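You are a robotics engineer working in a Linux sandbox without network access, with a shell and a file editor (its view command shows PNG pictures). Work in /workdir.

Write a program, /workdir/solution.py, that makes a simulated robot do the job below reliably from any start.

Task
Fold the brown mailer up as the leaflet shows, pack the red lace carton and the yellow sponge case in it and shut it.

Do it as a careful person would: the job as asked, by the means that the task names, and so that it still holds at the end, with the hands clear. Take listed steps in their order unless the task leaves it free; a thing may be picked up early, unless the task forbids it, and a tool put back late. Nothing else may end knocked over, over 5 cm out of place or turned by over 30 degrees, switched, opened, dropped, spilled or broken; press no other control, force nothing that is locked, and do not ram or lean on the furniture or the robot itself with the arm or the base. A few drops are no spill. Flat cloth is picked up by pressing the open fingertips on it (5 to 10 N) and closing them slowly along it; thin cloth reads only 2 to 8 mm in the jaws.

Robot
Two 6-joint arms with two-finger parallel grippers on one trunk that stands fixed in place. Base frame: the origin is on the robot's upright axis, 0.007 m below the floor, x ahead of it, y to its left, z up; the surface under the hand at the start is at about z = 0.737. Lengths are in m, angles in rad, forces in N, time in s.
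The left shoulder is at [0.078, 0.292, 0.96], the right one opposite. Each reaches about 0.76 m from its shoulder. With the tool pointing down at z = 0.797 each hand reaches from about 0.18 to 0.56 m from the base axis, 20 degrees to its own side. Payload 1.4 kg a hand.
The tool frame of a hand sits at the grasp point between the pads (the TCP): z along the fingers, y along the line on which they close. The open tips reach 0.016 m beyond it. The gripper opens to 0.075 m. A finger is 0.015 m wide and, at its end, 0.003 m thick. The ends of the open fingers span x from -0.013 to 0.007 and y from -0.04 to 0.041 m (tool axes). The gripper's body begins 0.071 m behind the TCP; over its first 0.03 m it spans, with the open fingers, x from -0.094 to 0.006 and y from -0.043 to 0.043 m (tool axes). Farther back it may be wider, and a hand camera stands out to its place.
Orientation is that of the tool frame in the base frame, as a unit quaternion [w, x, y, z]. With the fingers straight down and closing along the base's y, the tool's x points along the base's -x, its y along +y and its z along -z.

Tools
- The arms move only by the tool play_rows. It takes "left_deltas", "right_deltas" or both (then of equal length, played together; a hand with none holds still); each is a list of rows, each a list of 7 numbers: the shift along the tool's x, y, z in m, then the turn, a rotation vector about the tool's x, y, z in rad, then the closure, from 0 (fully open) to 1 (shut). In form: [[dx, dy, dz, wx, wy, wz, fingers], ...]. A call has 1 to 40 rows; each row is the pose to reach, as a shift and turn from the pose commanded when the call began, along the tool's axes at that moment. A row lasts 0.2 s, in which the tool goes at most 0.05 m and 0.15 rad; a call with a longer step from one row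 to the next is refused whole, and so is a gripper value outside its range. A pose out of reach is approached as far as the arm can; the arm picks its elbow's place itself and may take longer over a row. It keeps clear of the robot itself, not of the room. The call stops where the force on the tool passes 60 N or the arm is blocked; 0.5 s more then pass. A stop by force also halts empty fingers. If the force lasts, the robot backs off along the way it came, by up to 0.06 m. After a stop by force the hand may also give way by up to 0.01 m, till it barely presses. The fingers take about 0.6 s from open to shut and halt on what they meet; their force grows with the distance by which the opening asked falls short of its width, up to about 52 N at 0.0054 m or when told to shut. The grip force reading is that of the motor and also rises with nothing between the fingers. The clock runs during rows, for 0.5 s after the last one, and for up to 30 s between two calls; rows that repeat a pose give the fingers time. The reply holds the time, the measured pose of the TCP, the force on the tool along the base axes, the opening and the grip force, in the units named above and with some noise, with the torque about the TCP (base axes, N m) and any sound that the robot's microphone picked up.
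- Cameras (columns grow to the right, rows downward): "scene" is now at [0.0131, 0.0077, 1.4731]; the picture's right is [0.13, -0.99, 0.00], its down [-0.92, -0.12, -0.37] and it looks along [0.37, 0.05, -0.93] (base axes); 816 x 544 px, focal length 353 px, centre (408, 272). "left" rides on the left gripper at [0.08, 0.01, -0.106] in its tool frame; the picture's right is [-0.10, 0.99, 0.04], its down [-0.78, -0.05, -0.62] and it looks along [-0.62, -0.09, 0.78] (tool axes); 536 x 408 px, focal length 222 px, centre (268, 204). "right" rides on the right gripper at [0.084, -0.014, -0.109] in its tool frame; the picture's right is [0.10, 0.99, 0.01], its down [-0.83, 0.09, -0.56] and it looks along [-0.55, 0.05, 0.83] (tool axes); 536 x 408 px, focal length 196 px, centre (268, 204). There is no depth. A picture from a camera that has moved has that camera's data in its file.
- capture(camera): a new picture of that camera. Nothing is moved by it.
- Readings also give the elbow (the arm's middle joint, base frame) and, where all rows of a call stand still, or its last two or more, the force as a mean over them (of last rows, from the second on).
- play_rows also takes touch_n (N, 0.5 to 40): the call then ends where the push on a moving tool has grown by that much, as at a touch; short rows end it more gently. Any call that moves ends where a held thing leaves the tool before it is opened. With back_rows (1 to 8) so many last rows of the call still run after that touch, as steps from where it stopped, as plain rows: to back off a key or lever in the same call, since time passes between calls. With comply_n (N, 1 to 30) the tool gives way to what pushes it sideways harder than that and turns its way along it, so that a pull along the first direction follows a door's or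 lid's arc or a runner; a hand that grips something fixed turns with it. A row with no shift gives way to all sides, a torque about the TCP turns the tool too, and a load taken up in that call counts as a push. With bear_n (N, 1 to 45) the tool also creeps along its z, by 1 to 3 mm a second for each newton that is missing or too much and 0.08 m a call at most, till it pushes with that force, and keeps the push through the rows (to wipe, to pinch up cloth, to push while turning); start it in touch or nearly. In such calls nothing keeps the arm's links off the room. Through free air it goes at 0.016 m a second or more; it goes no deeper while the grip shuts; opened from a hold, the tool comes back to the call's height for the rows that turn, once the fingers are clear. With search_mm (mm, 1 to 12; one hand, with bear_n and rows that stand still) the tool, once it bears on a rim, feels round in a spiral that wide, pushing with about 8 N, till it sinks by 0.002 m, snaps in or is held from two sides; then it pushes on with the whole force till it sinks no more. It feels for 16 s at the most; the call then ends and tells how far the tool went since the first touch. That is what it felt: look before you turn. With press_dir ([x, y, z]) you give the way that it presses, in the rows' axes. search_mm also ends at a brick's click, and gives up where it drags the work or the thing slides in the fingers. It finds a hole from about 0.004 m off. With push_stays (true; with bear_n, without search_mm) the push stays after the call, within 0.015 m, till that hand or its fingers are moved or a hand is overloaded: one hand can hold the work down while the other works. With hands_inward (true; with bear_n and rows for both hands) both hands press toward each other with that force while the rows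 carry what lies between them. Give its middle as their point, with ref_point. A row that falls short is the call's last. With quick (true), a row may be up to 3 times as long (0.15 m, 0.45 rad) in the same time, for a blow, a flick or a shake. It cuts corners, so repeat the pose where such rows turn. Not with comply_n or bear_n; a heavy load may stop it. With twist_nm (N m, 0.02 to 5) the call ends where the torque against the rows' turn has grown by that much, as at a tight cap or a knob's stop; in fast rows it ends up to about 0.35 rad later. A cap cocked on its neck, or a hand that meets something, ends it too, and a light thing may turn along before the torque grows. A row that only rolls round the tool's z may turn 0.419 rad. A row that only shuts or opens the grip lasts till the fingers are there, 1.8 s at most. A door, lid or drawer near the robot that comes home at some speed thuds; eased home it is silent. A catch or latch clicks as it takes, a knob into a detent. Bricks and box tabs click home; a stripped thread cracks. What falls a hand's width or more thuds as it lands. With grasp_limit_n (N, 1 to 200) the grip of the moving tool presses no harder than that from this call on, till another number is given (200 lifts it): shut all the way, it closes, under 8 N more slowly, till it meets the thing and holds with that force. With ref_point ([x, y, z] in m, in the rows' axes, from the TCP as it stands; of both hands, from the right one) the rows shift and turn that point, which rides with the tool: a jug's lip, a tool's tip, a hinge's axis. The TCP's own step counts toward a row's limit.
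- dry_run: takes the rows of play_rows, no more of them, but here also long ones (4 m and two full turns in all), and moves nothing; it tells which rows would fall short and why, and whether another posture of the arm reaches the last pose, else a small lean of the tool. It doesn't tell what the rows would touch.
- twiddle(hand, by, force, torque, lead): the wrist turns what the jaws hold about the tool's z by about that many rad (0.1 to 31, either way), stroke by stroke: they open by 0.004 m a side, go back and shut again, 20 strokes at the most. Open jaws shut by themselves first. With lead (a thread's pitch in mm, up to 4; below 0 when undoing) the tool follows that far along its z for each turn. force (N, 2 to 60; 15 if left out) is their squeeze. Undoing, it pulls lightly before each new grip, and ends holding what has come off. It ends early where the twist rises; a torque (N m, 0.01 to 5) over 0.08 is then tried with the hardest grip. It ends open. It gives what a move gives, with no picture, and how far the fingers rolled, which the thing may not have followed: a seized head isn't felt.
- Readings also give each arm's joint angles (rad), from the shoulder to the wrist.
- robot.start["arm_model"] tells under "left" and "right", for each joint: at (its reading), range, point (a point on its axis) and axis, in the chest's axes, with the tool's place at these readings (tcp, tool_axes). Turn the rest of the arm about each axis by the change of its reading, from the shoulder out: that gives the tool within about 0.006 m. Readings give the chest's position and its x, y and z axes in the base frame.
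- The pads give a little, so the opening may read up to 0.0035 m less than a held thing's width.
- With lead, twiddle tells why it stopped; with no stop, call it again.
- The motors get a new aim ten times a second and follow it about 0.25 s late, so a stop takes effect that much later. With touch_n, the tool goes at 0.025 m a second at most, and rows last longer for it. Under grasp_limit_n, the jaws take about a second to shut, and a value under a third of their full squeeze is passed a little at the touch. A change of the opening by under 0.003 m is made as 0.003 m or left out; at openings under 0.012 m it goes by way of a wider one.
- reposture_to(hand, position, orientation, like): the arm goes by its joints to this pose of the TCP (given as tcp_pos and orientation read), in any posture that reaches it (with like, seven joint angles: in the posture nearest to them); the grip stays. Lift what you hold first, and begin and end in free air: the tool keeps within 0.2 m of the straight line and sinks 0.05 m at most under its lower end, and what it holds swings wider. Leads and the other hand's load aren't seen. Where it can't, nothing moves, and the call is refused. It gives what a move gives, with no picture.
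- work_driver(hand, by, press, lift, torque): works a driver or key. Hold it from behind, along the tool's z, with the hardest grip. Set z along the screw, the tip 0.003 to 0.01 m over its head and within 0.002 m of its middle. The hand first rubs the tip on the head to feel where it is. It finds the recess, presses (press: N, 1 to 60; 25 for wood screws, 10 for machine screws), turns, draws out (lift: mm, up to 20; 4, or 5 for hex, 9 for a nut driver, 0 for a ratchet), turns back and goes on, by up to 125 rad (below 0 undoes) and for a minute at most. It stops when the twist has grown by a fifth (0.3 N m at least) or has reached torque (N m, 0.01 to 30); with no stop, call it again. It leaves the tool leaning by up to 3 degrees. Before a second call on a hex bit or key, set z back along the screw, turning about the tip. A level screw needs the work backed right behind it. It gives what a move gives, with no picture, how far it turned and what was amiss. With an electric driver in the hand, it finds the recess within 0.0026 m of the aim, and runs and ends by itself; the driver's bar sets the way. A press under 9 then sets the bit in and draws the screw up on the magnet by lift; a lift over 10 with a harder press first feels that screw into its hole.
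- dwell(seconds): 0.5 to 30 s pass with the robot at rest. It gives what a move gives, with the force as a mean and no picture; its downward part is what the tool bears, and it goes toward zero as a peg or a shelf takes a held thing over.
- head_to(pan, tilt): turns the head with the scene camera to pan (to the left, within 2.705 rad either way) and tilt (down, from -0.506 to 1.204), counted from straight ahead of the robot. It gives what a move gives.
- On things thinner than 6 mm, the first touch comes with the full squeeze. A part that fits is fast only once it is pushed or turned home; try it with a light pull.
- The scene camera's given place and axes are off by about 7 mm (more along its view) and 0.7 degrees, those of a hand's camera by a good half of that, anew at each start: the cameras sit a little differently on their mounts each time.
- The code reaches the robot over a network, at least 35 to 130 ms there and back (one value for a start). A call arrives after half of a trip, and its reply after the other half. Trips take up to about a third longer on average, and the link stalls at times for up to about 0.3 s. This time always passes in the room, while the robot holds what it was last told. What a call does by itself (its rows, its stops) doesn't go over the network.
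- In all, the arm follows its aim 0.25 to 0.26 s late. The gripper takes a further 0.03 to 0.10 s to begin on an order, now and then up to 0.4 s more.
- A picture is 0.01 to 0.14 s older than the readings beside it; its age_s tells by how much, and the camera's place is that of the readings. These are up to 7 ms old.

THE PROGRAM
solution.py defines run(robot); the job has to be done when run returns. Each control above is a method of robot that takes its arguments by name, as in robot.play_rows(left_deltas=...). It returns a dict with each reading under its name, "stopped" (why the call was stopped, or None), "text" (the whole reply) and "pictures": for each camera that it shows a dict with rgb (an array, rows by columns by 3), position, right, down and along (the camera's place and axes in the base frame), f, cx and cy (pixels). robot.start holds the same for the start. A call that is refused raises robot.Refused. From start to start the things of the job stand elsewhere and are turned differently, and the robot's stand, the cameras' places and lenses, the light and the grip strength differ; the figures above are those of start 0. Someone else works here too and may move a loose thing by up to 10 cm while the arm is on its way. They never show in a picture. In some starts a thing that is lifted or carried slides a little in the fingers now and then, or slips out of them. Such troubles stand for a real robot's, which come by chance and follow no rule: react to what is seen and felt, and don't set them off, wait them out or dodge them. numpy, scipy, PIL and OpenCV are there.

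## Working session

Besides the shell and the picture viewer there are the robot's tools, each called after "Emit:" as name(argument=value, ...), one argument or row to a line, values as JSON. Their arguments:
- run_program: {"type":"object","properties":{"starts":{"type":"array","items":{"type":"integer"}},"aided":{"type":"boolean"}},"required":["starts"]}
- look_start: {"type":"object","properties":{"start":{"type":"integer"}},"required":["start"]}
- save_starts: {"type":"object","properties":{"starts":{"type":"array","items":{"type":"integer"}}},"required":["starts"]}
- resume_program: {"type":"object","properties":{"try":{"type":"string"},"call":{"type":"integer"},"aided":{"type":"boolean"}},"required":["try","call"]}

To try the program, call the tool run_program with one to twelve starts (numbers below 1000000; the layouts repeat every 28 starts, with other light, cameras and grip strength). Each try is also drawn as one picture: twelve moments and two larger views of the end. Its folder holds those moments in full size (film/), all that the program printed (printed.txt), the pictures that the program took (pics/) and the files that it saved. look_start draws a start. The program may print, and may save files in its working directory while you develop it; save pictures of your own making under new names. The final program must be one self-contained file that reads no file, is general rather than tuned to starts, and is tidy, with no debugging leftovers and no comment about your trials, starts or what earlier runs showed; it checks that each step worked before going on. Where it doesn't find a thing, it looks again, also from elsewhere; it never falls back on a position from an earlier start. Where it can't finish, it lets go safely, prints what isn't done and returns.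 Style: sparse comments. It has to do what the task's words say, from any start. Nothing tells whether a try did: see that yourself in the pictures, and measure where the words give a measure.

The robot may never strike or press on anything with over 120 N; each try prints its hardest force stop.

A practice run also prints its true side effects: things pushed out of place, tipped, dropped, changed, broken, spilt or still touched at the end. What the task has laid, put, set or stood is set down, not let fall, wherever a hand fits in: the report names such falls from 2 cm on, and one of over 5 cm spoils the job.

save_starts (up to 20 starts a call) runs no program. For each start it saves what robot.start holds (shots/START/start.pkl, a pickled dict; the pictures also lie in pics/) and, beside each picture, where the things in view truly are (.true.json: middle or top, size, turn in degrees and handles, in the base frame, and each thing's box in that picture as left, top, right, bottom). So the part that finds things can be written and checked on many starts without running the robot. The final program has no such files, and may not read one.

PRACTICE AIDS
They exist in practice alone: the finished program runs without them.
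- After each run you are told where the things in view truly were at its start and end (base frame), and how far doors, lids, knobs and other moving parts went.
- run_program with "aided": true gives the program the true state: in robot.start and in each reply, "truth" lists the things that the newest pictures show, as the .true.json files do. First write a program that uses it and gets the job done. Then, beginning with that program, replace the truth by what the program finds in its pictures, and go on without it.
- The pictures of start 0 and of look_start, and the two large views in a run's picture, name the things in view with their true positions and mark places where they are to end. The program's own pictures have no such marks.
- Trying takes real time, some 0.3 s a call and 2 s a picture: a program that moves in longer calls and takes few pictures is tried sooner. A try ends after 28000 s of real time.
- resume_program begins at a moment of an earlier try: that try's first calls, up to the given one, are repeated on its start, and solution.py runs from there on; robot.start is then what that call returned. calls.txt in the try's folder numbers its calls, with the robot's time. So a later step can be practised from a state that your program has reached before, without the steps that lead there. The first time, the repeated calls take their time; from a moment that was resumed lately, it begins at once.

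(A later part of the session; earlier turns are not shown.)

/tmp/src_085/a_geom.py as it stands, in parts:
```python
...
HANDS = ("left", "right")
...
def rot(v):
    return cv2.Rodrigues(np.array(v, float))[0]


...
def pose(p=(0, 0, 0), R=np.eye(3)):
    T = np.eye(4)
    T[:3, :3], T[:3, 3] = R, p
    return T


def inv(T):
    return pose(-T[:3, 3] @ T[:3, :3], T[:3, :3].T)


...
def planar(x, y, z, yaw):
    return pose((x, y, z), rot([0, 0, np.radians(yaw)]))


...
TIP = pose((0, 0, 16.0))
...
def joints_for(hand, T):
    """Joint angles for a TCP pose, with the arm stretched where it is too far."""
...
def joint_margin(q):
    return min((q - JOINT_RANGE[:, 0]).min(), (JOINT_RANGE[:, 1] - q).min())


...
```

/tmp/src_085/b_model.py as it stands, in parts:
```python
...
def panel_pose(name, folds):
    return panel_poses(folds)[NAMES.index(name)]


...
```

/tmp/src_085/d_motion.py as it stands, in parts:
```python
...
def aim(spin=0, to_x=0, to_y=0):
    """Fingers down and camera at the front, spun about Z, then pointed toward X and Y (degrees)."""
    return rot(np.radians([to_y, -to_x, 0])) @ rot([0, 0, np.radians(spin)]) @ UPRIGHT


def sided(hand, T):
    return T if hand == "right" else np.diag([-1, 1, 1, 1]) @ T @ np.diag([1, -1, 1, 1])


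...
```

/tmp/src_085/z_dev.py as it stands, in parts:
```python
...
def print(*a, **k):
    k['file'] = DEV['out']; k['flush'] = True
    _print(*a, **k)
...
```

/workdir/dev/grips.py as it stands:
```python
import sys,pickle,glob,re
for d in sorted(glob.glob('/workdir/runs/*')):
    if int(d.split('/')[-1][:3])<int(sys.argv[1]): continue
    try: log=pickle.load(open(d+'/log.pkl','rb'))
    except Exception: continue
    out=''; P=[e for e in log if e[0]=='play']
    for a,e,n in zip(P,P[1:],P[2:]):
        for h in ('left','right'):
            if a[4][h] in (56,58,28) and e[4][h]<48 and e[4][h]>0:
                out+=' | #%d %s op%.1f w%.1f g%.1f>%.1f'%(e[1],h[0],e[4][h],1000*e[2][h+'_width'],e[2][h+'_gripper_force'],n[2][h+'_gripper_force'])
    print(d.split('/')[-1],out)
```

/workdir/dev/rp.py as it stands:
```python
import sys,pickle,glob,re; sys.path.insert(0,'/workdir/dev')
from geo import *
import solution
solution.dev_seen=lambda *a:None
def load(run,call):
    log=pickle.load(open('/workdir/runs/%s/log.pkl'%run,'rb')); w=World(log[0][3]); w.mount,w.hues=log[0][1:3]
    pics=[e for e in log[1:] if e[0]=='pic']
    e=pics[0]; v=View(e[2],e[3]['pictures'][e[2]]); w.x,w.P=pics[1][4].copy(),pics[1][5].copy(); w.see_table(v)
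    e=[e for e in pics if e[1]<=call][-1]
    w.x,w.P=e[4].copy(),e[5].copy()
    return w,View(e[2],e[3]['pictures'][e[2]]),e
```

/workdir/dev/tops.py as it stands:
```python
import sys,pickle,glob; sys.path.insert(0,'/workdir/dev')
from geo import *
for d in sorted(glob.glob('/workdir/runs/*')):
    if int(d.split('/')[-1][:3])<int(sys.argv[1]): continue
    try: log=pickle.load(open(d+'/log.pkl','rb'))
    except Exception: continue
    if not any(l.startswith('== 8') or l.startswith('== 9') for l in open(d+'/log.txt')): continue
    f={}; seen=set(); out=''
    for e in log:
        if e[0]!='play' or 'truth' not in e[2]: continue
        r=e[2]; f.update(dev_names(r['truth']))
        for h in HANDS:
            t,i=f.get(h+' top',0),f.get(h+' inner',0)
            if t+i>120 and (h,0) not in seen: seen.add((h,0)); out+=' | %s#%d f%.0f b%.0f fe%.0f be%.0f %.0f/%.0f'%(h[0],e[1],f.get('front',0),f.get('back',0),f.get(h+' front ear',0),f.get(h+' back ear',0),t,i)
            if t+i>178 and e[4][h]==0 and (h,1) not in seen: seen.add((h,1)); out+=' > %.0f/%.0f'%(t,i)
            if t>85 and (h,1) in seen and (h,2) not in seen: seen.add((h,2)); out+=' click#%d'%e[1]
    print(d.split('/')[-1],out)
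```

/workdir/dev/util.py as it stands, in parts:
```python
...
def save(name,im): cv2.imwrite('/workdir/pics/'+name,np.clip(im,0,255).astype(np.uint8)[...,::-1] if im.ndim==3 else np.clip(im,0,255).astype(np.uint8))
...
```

```bash
cd /workdir && dev/sum - 0 | cut -c1-150 | uniq -c; python3 dev/tops.py 089; python3 dev/grips.py 089
```

```text
      1 ##### 089_start121 DONE 
      1 ##### 089_start123 ['== 15 shut the lid after call 249'] 
      1 RETRY shut_lid the tuck is not inside the front wall
      2 RETRY shut_lid the tuck came out again
      1 RETRY shut_lid the tuck is not inside the front wall
      1 ##### 089_start128 DONE 
      1 ##### 089_start133 DONE 
      1 RETRY first_side the right side's tabs did not click
      1 ##### 089_start137 DONE 
      1 ##### 089_start138 DONE 
      2 RETRY shut_lid the tuck came out again
      1 RETRY shut_lid the lid does not stay shut
089_start121  | l#136 f87 b87 fe90 be90 99/49 > 69/111 click#145 | r#159 f88 b87 fe90 be90 99/47 > 70/111 click#170
089_start123  | l#124 f87 b85 fe90 be90 97/48 > 68/112 click#138 | r#152 f88 b86 fe90 be90 99/48 > 71/109 click#162
089_start128  | l#124 f88 b86 fe90 be90 98/48 > 69/111 click#133 | r#147 f88 b86 fe90 be90 99/49 > 68/112 click#157
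089_start133  | r#145 f91 b88 fe90 be90 100/48 > 75/106 click#161 | l#175 f89 b88 fe90 be90 100/49 > 71/109 click#189
089_start137  | l#136 f89 b85 fe90 be90 90/56 > 70/110 click#146 | r#160 f88 b86 fe90 be90 99/47 > 69/111 click#172
089_start138  | r#136 f87 b85 fe90 be90 95/53 > 68/112 click#146 | l#160 f88 b86 fe90 be90 99/51 > 69/111 click#171
089_start121  | #185 l op45.5 w46.1 g1.0>0.2 | #187 l op45.1 w44.5 g50.9>50.8 | #212 r op46.3 w46.1 g0.2>0.1 | #214 r op45.9 w46.1 g0.1>0.0 | #216 r op45.5 w46.1 g0.1>0.1 | #218 r op45.1 w45.1 g0.1>0.1 | #220 r op44.7 w45.1 g0.1>0.0 | #222 r op44.3 w44.0 g0.0>0.1 | #224 r op43.9 w44.0 g0.0>0.0 | #226 r op43.5 w44.0 g0.1>0.0 | #238 r op46.3 w47.4 g8.1>8.9
089_start123  | #177 l op45.5 w45.9 g2.3>1.9 | #201 r op46.3 w47.8 g8.4>9.6
089_start128  | #172 l op45.5 w45.0 g11.8>11.3 | #196 r op46.3 w47.7 g10.2>10.0
089_start133  | #204 l op45.5 w44.8 g9.8>9.5 | #228 r op46.3 w47.8 g10.3>10.9
089_start137  | #187 l op45.5 w45.0 g9.8>10.2 | #211 r op46.3 w47.4 g14.2>14.7
089_start138  | #187 l op45.5 w46.0 g0.9>0.1 | #189 l op45.1 w45.6 g2.8>2.6 | #213 r op46.3 w47.8 g10.6>11.0
```

```bash
cd /workdir && dev/lg 089_start123 15 58 | grep -v '^  TRUE' | sed -E 's/ BOX\[([0-9.-]+),([0-9.-]+),[0-9.]+\]/ B\1,\2/' | cut -c1-175
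```

```text
== 15 shut the lid after call 249
#250 t540 | L [-161,-82,168] e[-1,-2,-2] F[0,-4,-3] w75 | R [160,-81,170] e[0,-1,0] F[2,-3,0] w75 
  seen 42 scene 350 of 398 [421.4  -3.4 731.3 -90.9] lid=-3 tuck=47 Lbe=82
#252 t543 | L [-14,89,251] e[-2,-2,0] F[-4,-7,-4] w60 
#253 t545 | R [70,-67,50] e[2,0,1] F[1,-3,2] w36 
#254 t547 | R [70,-67,50] e[2,0,1] F[0,-3,1] w3 B0.42,-0.003 -90.0 0 
#255 t550 | L [-9,26,211] e[3,4,0] F[1,5,3] w60 lid=12 tuck=66
#256 t553 | R [139,-66,108] e[2,0,-1] F[-1,3,-3] w37 
#257 t554 | R [160,-80,172] e[0,0,2] F[1,-3,-2] w75 
#258 t558 | L [-3,-44,130] e[8,4,7] F[4,2,3] w60 B0.448,-0.002 -90.0 0 lid=54 tuck=52 Lwing=88
#259 t563 | l [-5,-45,129] e[7,4,6] F[1,0,4] w60 | R [-37,89,68] e[-18,18,27] F[0,0,11] w0 
#260 t564 | L [-13,-45,112] e[6,2,3] F[0,0,3] w60 | R [-31,86,63] e[-30,37,48] F[-1,7,21] w0 lid=62
#261 t566 | L [-15,-27,107] e[3,-6,-1] F[-1,-5,1] w60 | R [-23,84,62] e[-34,47,51] F[-3,13,21] w0 lid=61 tuck=69
#262 t567 | L [-13,-16,108] e[1,-10,-3] F[-2,-7,2] w60 | R [-23,84,62] e[-34,47,51] F[-3,13,21] w0 lid=63 tuck=74
#263 t568 | L [-13,-11,104] e[0,-16,-7] F[-4,-11,2] w60 | R [-23,84,62] e[-34,47,51] F[-4,12,21] w0 tuck=84
#264 t569 | L [-13,-7,107] e[-1,-19,-8] F[-4,-10,2] w61 | R [-23,84,62] e[-34,47,51] F[-2,12,21] w0 lid=61 tuck=88
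#265 t570 | L [-13,-7,107] e[-2,-21,-9] F[-3,-6,3] w61 | R [-23,84,62] e[-34,47,51] F[-2,11,20] w0 tuck=90
#266 t571 | L [-12,-8,94] e[-3,-21,-8] F[-3,-5,4] w61 | R [-23,84,62] e[-34,47,51] F[-2,12,21] w0 lid=66 tuck=92
#267 t571 | L [-12,-10,87] e[-3,-20,-8] F[-2,-4,4] w61 | R [-23,84,62] e[-34,47,51] F[-3,10,21] w0 lid=69
#268 t572 | L [-11,-10,83] e[-3,-17,-6] F[-1,-2,5] w61 | R [-23,84,62] e[-34,47,51] F[-2,11,21] w0 lid=72
#269 t575 | L [-12,-21,77] e[6,4,4] F[-3,-4,2] w67 | R [-37,87,68] e[-18,18,26] F[2,-1,11] w0 B0.447,-0.002 -90.0 0 lid=80 tuck=52
#270 t576 | L [-12,-24,72] e[6,6,3] F[1,2,2] w75 | R [-26,89,68] e[-17,5,26] F[0,-6,12] w0 lid=82
#271 t579 | R [159,60,170] e[-1,0,0] F[0,8,-1] w0 B0.446,-0.002 -90.0 0 
#272 t581 | R [160,-79,172] e[0,1,2] F[-1,4,1] w75 
  seen 43 right 244 of 329 [444.   -2.1 731.3 -90.8] lid=82 tuck=54 Lbe=82
RETRY shut_lid the tuck is not inside the front wall
#274 t582 | L [-9,-47,72] e[1,1,0] F[-3,-4,2] w75 | R [163,-102,173] e[0,1,1] F[1,-3,-1] w75 
#275 t584 | L [-78,-56,168] e[1,-1,-2] F[2,3,-1] w75 B0.446,-0.001 -91.0 0 lid=52
#276 t586 | R [177,-102,198] e[1,0,-1] F[-1,0,-2] w75 
#277 t592 | L [-215,-15,109] e[0,-2,-1] F[1,0,0] w0 
#278 t597 | R [215,-7,109] e[-1,0,-1] F[1,-1,0] w0 
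#279 t601 | L [-160,-81,169] e[0,-1,-1] F[1,7,0] w75 | R [161,-80,169] e[1,0,-1] F[0,0,-1] w75 
  seen 44 scene 359 of 428 [448.   -0.5 731.3 -90.7] lid=59 tuck=54
#281 t602 | R [160,-81,170] e[0,-1,0] F[2,-3,-1] w75 
  seen 45 right 279 of 359 [445.7   0.  731.4 -91.4] lid=51 tuck=54
#283 t605 | R [14,-52,174] e[2,-3,-1] F[5,-4,0] w60 
#284 t607 | R [11,-54,130] e[0,-2,1] F[0,1,2] w60 lid=59
  LEAN left [ 0.3  1.4  0.2  1.6  0.5 -1.5] 4.0
  LEAN left [ 0.3  1.5  0.2  1.5  0.5 -1.5] 3.0
  LEAN left [ 0.3  1.5  0.2  1.5  0.5 -1.5] 3.0
  LEAN left [ 0.3  1.5  0.2  1.4  0.5 -1.4] 3.0
#285 t612 | L [19,70,39] e[0,-1,-2] F[2,10,-3] w0 
#286 t613 | L [19,68,42] e[1,1,-2] F[-2,-8,2] w0 | R [12,-48,111] e[0,-7,-2] F[1,-5,2] w60 B0.446,-0.001 -90.0 0 lid=68 tuck=55
#287 t614 | L [19,69,41] e[2,2,-3] F[2,6,-2] w0 | R [12,-39,111] e[0,-10,-2] F[1,-7,2] w60 lid=70 tuck=56
#288 t615 | L [19,69,41] e[2,4,-4] F[3,13,-1] w0 | R [12,-31,109] e[0,-13,-3] F[5,-11,2] w60 lid=74 tuck=53
#289 t616 | L [19,71,42] e[2,9,-3] F[1,9,-1] w0 | R [12,-25,104] e[-1,-20,-7] F[3,-9,2] w60 B0.449,-0.002 -90.0 0 lid=77 tuck=52
#290 t617 | L [19,72,43] e[2,14,-2] F[2,13,-1] w0 | R [12,-22,106] e[-1,-27,-9] F[2,-11,2] w61 B0.451,-0.002 -90.0 0 lid=76
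#291 t618 | L [19,73,43] e[2,20,-1] F[1,14,0] w0 | R [13,-20,106] e[1,-32,-10] F[3,-14,3] w61 B0.451,-0.003 -89.0 0 
#292 t619 | L [19,72,43] e[3,25,1] F[2,16,0] w0 | R [14,-23,93] e[4,-36,-11] F[0,-7,4] w61 lid=80
#293 t620 | L [19,71,43] e[3,29,2] F[0,14,0] w0 | R [12,-25,88] e[4,-35,-10] F[2,-9,4] w61 B0.45,-0.002 -89.0 0 lid=83
#294 t621 | L [19,68,42] e[4,30,2] F[0,12,2] w0 | R [10,-29,81] e[2,-35,-10] F[0,-4,3] w61 B0.447,-0.002 -89.0 0 lid=86
#295 t623 | L [18,67,37] e[-1,-2,-5] F[-1,-5,2] w0 | R [12,-35,78] e[-6,6,5] F[-2,3,4] w67 B0.444,-0.002 -89.0 0 tuck=47
#296 t625 | L [10,80,38] e[1,-3,-3] F[1,10,-3] w0 | R [15,-43,72] e[-3,3,3] F[-1,3,2] w75 B0.443,-0.003 -89.0 0 
  LEAN left [ 0.3  1.4  0.2  1.6  0.5 -1.5] 4.0
```

```bash
cd /workdir && cat > dev/l2 <<'EOF'
#!/bin/bash
/workdir/dev/lg $1 "$2" $3 | grep -v '^  TRUE\|LEAN' | sed -E 's/ BOX\[([0-9.-]+),([0-9.-]+),[0-9.]+\]/ B\1,\2/; s/ t[0-9]+ \|//; s/ e\[-?[0-3],-?[0-3],-?[0-3]\]//g; s/ F\[-?[0-5],-?[0-5],-?[0-5]\]//g' | cut -c1-${4:-170}
EOF
chmod +x dev/l2; dev/l2 089_start138 15 36; echo ...; tail -22 runs/089_start138/log.txt | grep 'seen\|TRUE\|RETRY' | sed -E 's/ ([LR](fe|be|outer|top|inner|wing)|front|back)=(8[3-9]|9[0-5])\b//g' | cut -c1-150
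```

```text
== 15 shut the lid after call 261
#262 L [-160,-81,170] w75 | R [159,-80,168] w75 
  seen 46 scene 312 of 354 [414.9  -0.7 724.4 -90.5] lid=-1 tuck=49
#264 L [-11,83,251] F[-3,-8,-3] w60 
#265 R [68,-70,49] w36 
#266 R [68,-69,49] w2 B0.415,0.001 -91.0 0 
#267 L [-10,27,215] e[2,5,3] w60 lid=13 tuck=63
#268 R [136,-70,106] w36 B0.411,0.001 -90.0 0 lid=11 tuck=66
#269 R [161,-81,169] w75 B0.41,0.001 -90.0 0 
#270 L [-8,-49,126] e[4,-1,2] w60 B0.415,0.001 -90.0 0 lid=59 tuck=72 Lwing=88 Rwing=88
#271 R [-19,69,40] F[-1,10,-2] w0 B0.417,0.001 -90.0 0 tuck=68
#272 L [-13,-48,111] e[2,-6,-1] w60 | R [-20,70,41] w0 B0.419,0.002 -92.0 0 lid=65
#273 L [-13,-41,108] e[1,-12,-4] F[-2,-7,2] w60 | R [-19,72,43] e[-2,6,-2] F[-2,8,-1] w0 B0.422,0.002 -92.0 0 tuck=77
#274 L [-14,-31,108] e[-1,-19,-6] F[-1,-8,2] w60 | R [-19,73,42] e[-2,11,-1] F[-1,9,-1] w0 B0.424,0.002 -93.0 0 lid=62 tuck=91
#275 L [-14,-22,105] e[-3,-24,-9] F[-4,-12,2] w60 | R [-19,72,42] e[-2,17,0] F[0,10,0] w0 B0.424,0.002 -94.0 0 tuck=107
#276 L [-13,-18,107] e[-4,-25,-9] F[-4,-10,2] w60 | R [-19,71,42] e[-2,20,1] F[1,12,2] w0 B0.422,0.001 -94.0 0 lid=61 tuck=115
#277 L [-11,-16,108] e[-4,-23,-9] w60 | R [-19,68,42] e[-3,21,1] F[-1,10,1] w0 B0.419,0.002 -94.0 0 lid=56 tuck=122
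#278 L [-6,-10,101] e[1,-9,-1] w60 | R [-17,58,39] e[-1,12,-2] w0 B0.408,0.001 -94.0 0 lid=44 tuck=132
#279 L [-8,-21,95] e[5,7,7] w60 | R [-17,55,41] w0 B0.402,0.004 -93.0 0 lid=47
#280 L [-7,-30,89] e[10,19,15] w60 | R [-20,65,41] F[2,-8,1] w0 B0.397,0.004 -92.0 0 lid=52
#281 L [-7,-25,86] e[12,18,13] F[-3,-3,8] w68 | R [-19,68,39] F[2,-7,1] w0 tuck=134
#282 L [-6,-28,82] e[12,20,13] F[-3,-1,11] w73 | R [-9,82,40] F[2,-8,1] w0 lid=57 tuck=132
#283 R [160,61,168] w0 
#284 R [161,-80,168] F[-1,6,1] w75 
  seen 47 right 144 of 284 [395.4   5.7 724.5 -92.5] lid=55 tuck=97
#286 L [-1,-14,84] e[19,34,19] F[-5,-3,22] w74 B0.393,0.004 -92.0 1 back=90 lid=56
#287 L [-159,-79,170] w72 B0.364,0.057 -96.0 0 lid=37 tuck=78 Lwing=87 Rwing=86
  MOVED? [-36  56   0  -3]
  seen 48 scene 205 of 362 [363.2  54.  724.6 -96.5] lid=88 tuck=92
  seen 49 scene 0 of 299 [395.4   5.7 724.5 -92.5] lid=88 tuck=92
#289 R [160,-81,171] w75 
  seen 50 right 218 of 403 [359.8  53.8 725.1 -96.6] lid=37 tuck=77
...
  TRUE [0.39, 0.047, 0.725] -107.0 tilt 0 lid=46 tuck=78
  seen 62 scene 201 of 363 [ 385.3   47.4  725.6 -106.4] lid=46 tuck=81
  TRUE [0.39, 0.047, 0.725] -107.0 tilt 0 lid=46 tuck=78
  seen 63 left 193 of 402 [ 383.3   47.5  725.5 -107.1] lid=85 tuck=92
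  TRUE [0.423, 0.017, 0.725] -115.0 tilt 0 lid=45 tuck=78
  seen 64 scene 178 of 385 [ 424.2   32.1  725.6 -114.4] lid=88 tuck=86
  seen 65 scene 63 of 398 [ 414.8   37.1  725.4 -102.9] lid=90 tuck=90
  TRUE [0.423, 0.017, 0.725] -115.0 tilt 0 lid=45 tuck=78
  seen 66 left 185 of 397 [ 413.4   19.8  725.4 -117.1] lid=84 tuck=94
  TRUE [0.423, 0.017, 0.725] -115.0 tilt 0 lid=45 tuck=78
```

```bash
cd /workdir && dev/l2 089_start138 '#296' 28 150; python3 - <<'EOF'
from PIL import Image
ims=[Image.open('/workdir/runs/089_start138/seen_%d.jpg'%n) for n in (47,63)]
o=Image.new('RGB',(1072,408)); [o.paste(i,(536*k,0)) for k,i in enumerate(ims)]; o.save('/workdir/pics/a.jpg')
EOF
```

```text
#296 L [-160,-80,170] w75 | R [161,-80,169] w75 
  seen 51 scene 189 of 388 [360.3  54.8 725.1 -96.3] lid=39 tuck=77
#298 L [-160,-79,170] w75 
  seen 52 left 150 of 381 [359.1  54.4 725.2 -95.5] lid=36 tuck=67
#300 L [-12,-25,197] w60 
#301 L [-11,-45,120] w60 B0.365,0.057 -96.0 0 lid=54 tuck=86 Lwing=88 Rwing=88
#302 R [-18,71,40] w0 B0.364,0.058 -96.0 0 tuck=87
#303 L [-12,-44,114] w60 | R [-19,70,41] F[-2,6,-1] w0 B0.363,0.059 -97.0 0 lid=56 tuck=90
#304 L [-12,-38,110] e[1,-5,-1] w60 | R [-19,68,42] e[0,4,-2] w0 B0.362,0.059 -97.0 0 tuck=100
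#305 L [-12,-30,109] e[0,-7,-2] w60 | R [-20,67,41] e[-1,4,-2] F[-1,6,1] w0 B0.362,0.06 -97.0 0 lid=54 tuck=109
#306 L [-12,-21,107] e[0,-9,-2] w60 | R [-20,67,41] e[-2,5,-2] w0 lid=53 tuck=120
#307 L [-11,-19,107] e[1,-9,-2] w60 | R [-19,67,42] e[-2,5,-2] w0 B0.362,0.059 -97.0 0 lid=51 tuck=122
#308 L [-12,-19,107] e[0,-9,-3] w60 | R [-19,67,42] e[-2,5,-1] w0 
#309 L [-11,-17,96] e[1,-4,0] w60 | R [-19,67,42] e[-2,6,-1] w0 lid=55 tuck=127
#310 L [-10,-18,92] e[3,2,4] w60 | R [-19,67,42] e[-2,6,-1] F[-3,6,-2] w0 lid=58 tuck=128
#311 L [-9,-21,85] e[6,8,8] F[-1,0,6] w60 | R [-18,66,42] e[-1,6,-1] w0 B0.361,0.059 -97.0 0 lid=63
#312 L [-10,-25,83] e[8,17,8] F[-2,-3,11] w69 | R [-19,69,40] w0 B0.361,0.058 -97.0 0 lid=68 tuck=120
#313 L [-9,-29,79] e[9,17,8] w75 | R [-9,82,41] w0 lid=73 tuck=111
#314 R [159,60,169] F[-1,7,0] w0 
#315 R [159,-81,170] w75 tuck=110
  seen 53 right 204 of 398 [359.   56.8 725.3 -98.4] lid=71 tuck=103
#317 L [-2,-15,80] e[17,31,14] F[-2,-4,22] w75 B0.376,0.05 -101.0 0 back=90 tuck=108
#318 L [-160,-79,170] w75 B0.351,0.071 -100.0 0 lid=47 tuck=78
  MOVED? [-12  16   0   0]
```

View /workdir/pics/a.jpg

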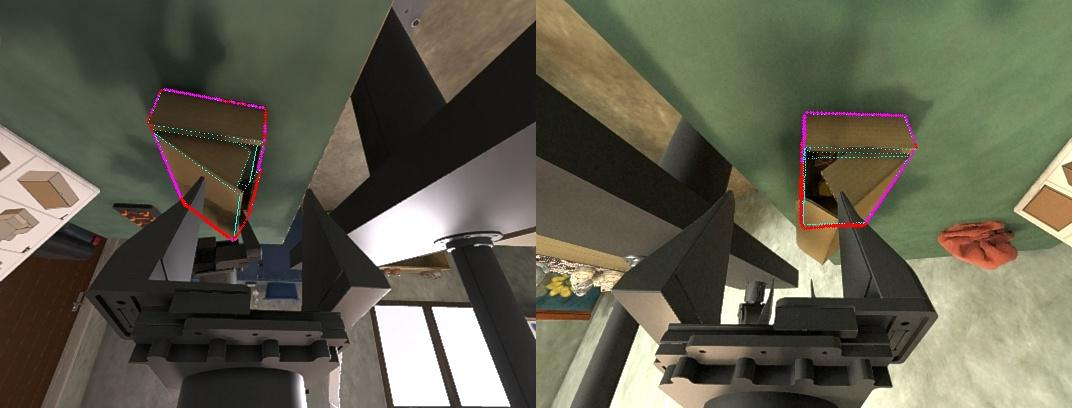

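```bash
cd /workdir && python3 - <<'EOF'
import sys; sys.path.insert(0,'dev')
from rp import *
w,v,e=load('089_start138',316)
im=cv2.resize(v.rgb[70:270,110:330],None,fx=3,fy=3,interpolation=cv2.INTER_CUBIC)
im=np.uint8(255*(im/255.)**0.6)
cv2.imwrite('pics/a.jpg',im[...,::-1])
for t in e[3]['truth']: print(t['name'],t['centre'],t.get('now'),t.get('yaw'))
EOF
```

```text
brown mailer [0.361, 0.058, 0.725] None -97.0
red lace carton [0.375, 0.097, 0.735] None -8.0
yellow sponge case [0.371, 0.011, 0.735] None -7.0
brown mailer lid [0.363, 0.058, 0.805] 73.9 None
brown mailer tuck flap [0.303, 0.066, 0.793] 109.6 None
brown mailer front wall [0.295, 0.067, 0.756] 90.3 None
brown mailer left lid wing [0.368, 0.156, 0.782] 88.6 None
brown mailer left wall top [0.374, 0.163, 0.788] 91.2 None
brown mailer left inner wall [0.373, 0.159, 0.757] 88.1 None
brown mailer back wall [0.426, 0.05, 0.757] 91.2 None
brown mailer left outer wall [0.374, 0.166, 0.757] 89.6 None
brown mailer right lid wing [0.344, -0.038, 0.782] 88.6 None
brown mailer right wall top [0.348, -0.046, 0.788] 90.6 None
brown mailer right inner wall [0.348, -0.042, 0.757] 88.7 None
brown mailer right outer wall [0.347, -0.049, 0.757] 89.6 None
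orange elastic lace [0.657, 0.295, 0.74] None None
```

View /workdir/pics/a.jpg

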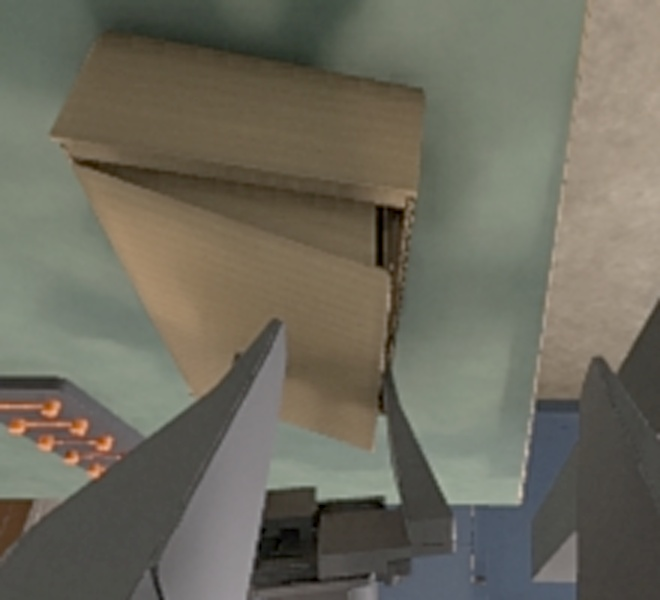

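```bash
cd /workdir && cat > /tmp/scan.py <<'EOF'
import sys; sys.path.insert(0,'/workdir/dev')
from geo import *
import itertools
def hold(lid,tuck,spin,tx):
    return panel_pose("tuck", {"back": 89, "lid": lid, "tuck": tuck}) @ pose((60, 288, 1.5), rot([-np.pi / 2, 0, 0]) @ aim(spin, tx))
for spin in (90,-90):
  for tx in (-42,-60,-75,-90,-105):
    s=''
    for k in (0,0.1,0.2,0.28):
        Ts=[hold(-k*a,a,spin,tx) for a in np.linspace(0,155,8)]
        ms=[max(min(joint_margin(joints_for(h,planar(x,y,730,-90+w)@sided(h,T)@inv(TIP))) for T in Ts) for h in HANDS) for x,y,w in itertools.product((350,385,420),(-50,0,50),(-8,0,8))]
        s+='  k%.2f min%.2f med%.2f'%(k,min(ms),np.median(ms))
    print(spin,tx,s)
np.set_printoptions(precision=2)
for a in (0,50,100,155): print(joints_for('right',planar(385,0,730,-90)@hold(-.1*a,a,90,-75)@inv(TIP)),joints_for('right',planar(385,0,730,-90)@hold(-.1*a,a,-90,-75)@inv(TIP)))
EOF
python3 /tmp/scan.py
```

```text
90 -42   k0.00 min-1.19 med-0.97  k0.10 min-1.06 med-0.86  k0.20 min-0.87 med-0.69  k0.28 min-0.68 med-0.50
90 -60   k0.00 min-1.14 med-0.90  k0.10 min-0.96 med-0.76  k0.20 min-0.77 med-0.59  k0.28 min-0.58 med-0.39
90 -75   k0.00 min-0.95 med-0.70  k0.10 min-0.80 med-0.55  k0.20 min-0.57 med-0.40  k0.28 min-0.40 med-0.23
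90 -90   k0.00 min-0.63 med-0.63  k0.10 min-0.36 med-0.36  k0.20 min-0.13 med-0.09  k0.28 min-0.09 med0.09
90 -105   k0.00 min-1.83 med-1.17  k0.10 min-1.93 med-1.55  k0.20 min-2.02 med-1.65  k0.28 min-2.10 med-1.70
-90 -42   k0.00 min-1.26 med-1.08  k0.10 min-1.04 med-0.86  k0.20 min-0.79 med-0.60  k0.28 min-0.57 med-0.37
-90 -60   k0.00 min-1.11 med-0.87  k0.10 min-0.84 med-0.65  k0.20 min-0.57 med-0.41  k0.28 min-0.37 med-0.16
-90 -75   k0.00 min-0.83 med-0.58  k0.10 min-0.58 med-0.41  k0.20 min-0.58 med-0.25  k0.28 min-0.30 med-0.03
-90 -90   k0.00 min-1.07 med-1.07  k0.10 min-1.07 med-1.07  k0.20 min-1.07 med-1.07  k0.28 min-1.07 med-1.07
-90 -105   k0.00 min-2.18 med-1.04  k0.10 min-2.26 med-1.07  k0.20 min-2.30 med-1.79  k0.28 min-2.38 med-2.00
[ 0.19  0.43  1.78  0.34  0.32 -0.93] [0.13 0.59 1.88 0.23 0.29 2.05]
[ 0.23  0.25  2.33 -0.57  0.45 -1.19] [ 0.14  0.58  2.12 -0.59  0.37  1.85]
[ 0.25  0.65  2.51 -1.58  0.51 -1.56] [ 0.14  0.77  2.16 -1.35  0.4   1.58]
[ 0.21  1.24  2.05 -2.2   0.43 -1.96] [ 0.13  1.07  1.91 -2.    0.36  1.29]
```

```bash
cd /workdir && for r in 089_start121 089_start128 089_start137; do dev/l2 $r 15 80 | tail -13 | head -9 | grep -v 'seen\|MOVED' | cut -c1-140; echo; done
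```

```text
 lid=91 tuck=89
#316 R [17,-46,116] w0 
#317 R [19,-47,62] e[-6,3,7] F[1,-2,11] w0 
#318 R [161,-79,170] w75 
 lid=91 tuck=89
#320 R [161,-80,170] w75 
 lid=91 tuck=89

 lid=91
#274 R [18,-44,115] F[4,-6,0] w0 
#275 R [18,-47,64] e[-8,4,9] F[4,-2,16] w0 
#276 R [159,-80,171] w75 
 lid=91
#278 R [160,-80,172] w75 
 lid=91 tuck=89

#284 R [14,-40,70] e[-6,6,6] F[2,-4,10] w73 B0.415,-0.008 -87.0 0 lid=91 tuck=89
#285 R [160,-80,169] w73 B0.414,-0.009 -87.0 0 
#287 R [160,-79,169] w73 
#289 R [15,-46,115] w0 
#290 R [16,-47,65] e[-9,3,9] F[3,-2,16] w0 
#291 R [160,-80,168] w75 B0.413,-0.01 -87.0 0 
```

```bash
cd /workdir && for r in 089_start121 089_start128 089_start137 089_start133; do sed -n '/^== 15/,$p' runs/$r/log.txt | grep -c heard; done; dev/l2 089_start128 15 28 | tail -21 | grep -v seen | cut -c1-140
```

```text
0
0
0
0
#249 R [69,-68,49] w3 B0.398,-0.009 -92.0 0 
#250 L [-9,25,215] w60 lid=12 tuck=66
#251 R [136,-68,108] w36 
#252 R [161,-81,169] w75 
#253 L [-10,-49,124] w60 lid=56 tuck=73
#254 R [-19,69,41] F[-1,11,-2] w0 
#255 L [-12,-49,112] e[2,-7,-1] w60 | R [-20,69,41] F[-1,6,-1] w0 lid=60 tuck=75
#256 L [-13,-40,110] e[0,-12,-3] w60 | R [-19,70,42] F[-1,9,-2] w0 B0.4,-0.009 -93.0 0 tuck=85
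#257 L [-14,-31,107] e[-2,-16,-6] F[-2,-8,0] w60 | R [-18,70,42] e[-1,7,-1] F[-1,8,-1] w0 B0.401,-0.008 -94.0 0 lid=59 tuck=98
#258 L [-13,-23,105] e[-3,-20,-9] F[-3,-8,2] w60 | R [-18,71,42] e[0,10,0] F[1,10,-1] w0 B0.402,-0.009 -94.0 0 tuck=110
#259 L [-12,-18,108] e[-3,-20,-8] F[-3,-7,2] w60 | R [-18,70,42] e[0,14,0] F[1,9,0] w0 lid=56 tuck=116
#260 L [-11,-16,109] e[-2,-18,-7] w60 | R [-19,69,42] e[0,16,0] F[2,8,1] w0 B0.401,-0.008 -94.0 0 lid=54 tuck=118
#261 L [-9,-16,98] e[0,-10,-2] w60 | R [-19,67,42] e[0,16,0] F[0,9,1] w0 B0.399,-0.008 -94.0 0 tuck=124
#262 L [-7,-19,92] e[5,-1,2] w60 | R [-19,65,42] e[-1,14,1] F[0,6,0] w0 B0.397,-0.008 -94.0 0 lid=58 tuck=126
#263 L [-7,-24,87] e[9,7,8] w60 | R [-19,63,40] e[0,10,0] F[1,-6,3] w0 B0.394,-0.007 -94.0 0 lid=61
#264 L [-8,-32,83] e[10,14,10] w66 | R [-18,68,40] F[0,-6,0] w0 lid=69 tuck=116
#265 L [-7,-37,78] e[11,14,9] w75 | R [-7,84,41] F[1,-12,3] w0 lid=73 tuck=102
#266 R [161,62,169] F[0,8,-1] w0 
#267 R [161,-80,169] w75 B0.393,-0.007 -94.0 0 
#269 L [-12,-38,70] e[9,13,6] w75 lid=91 tuck=89
```

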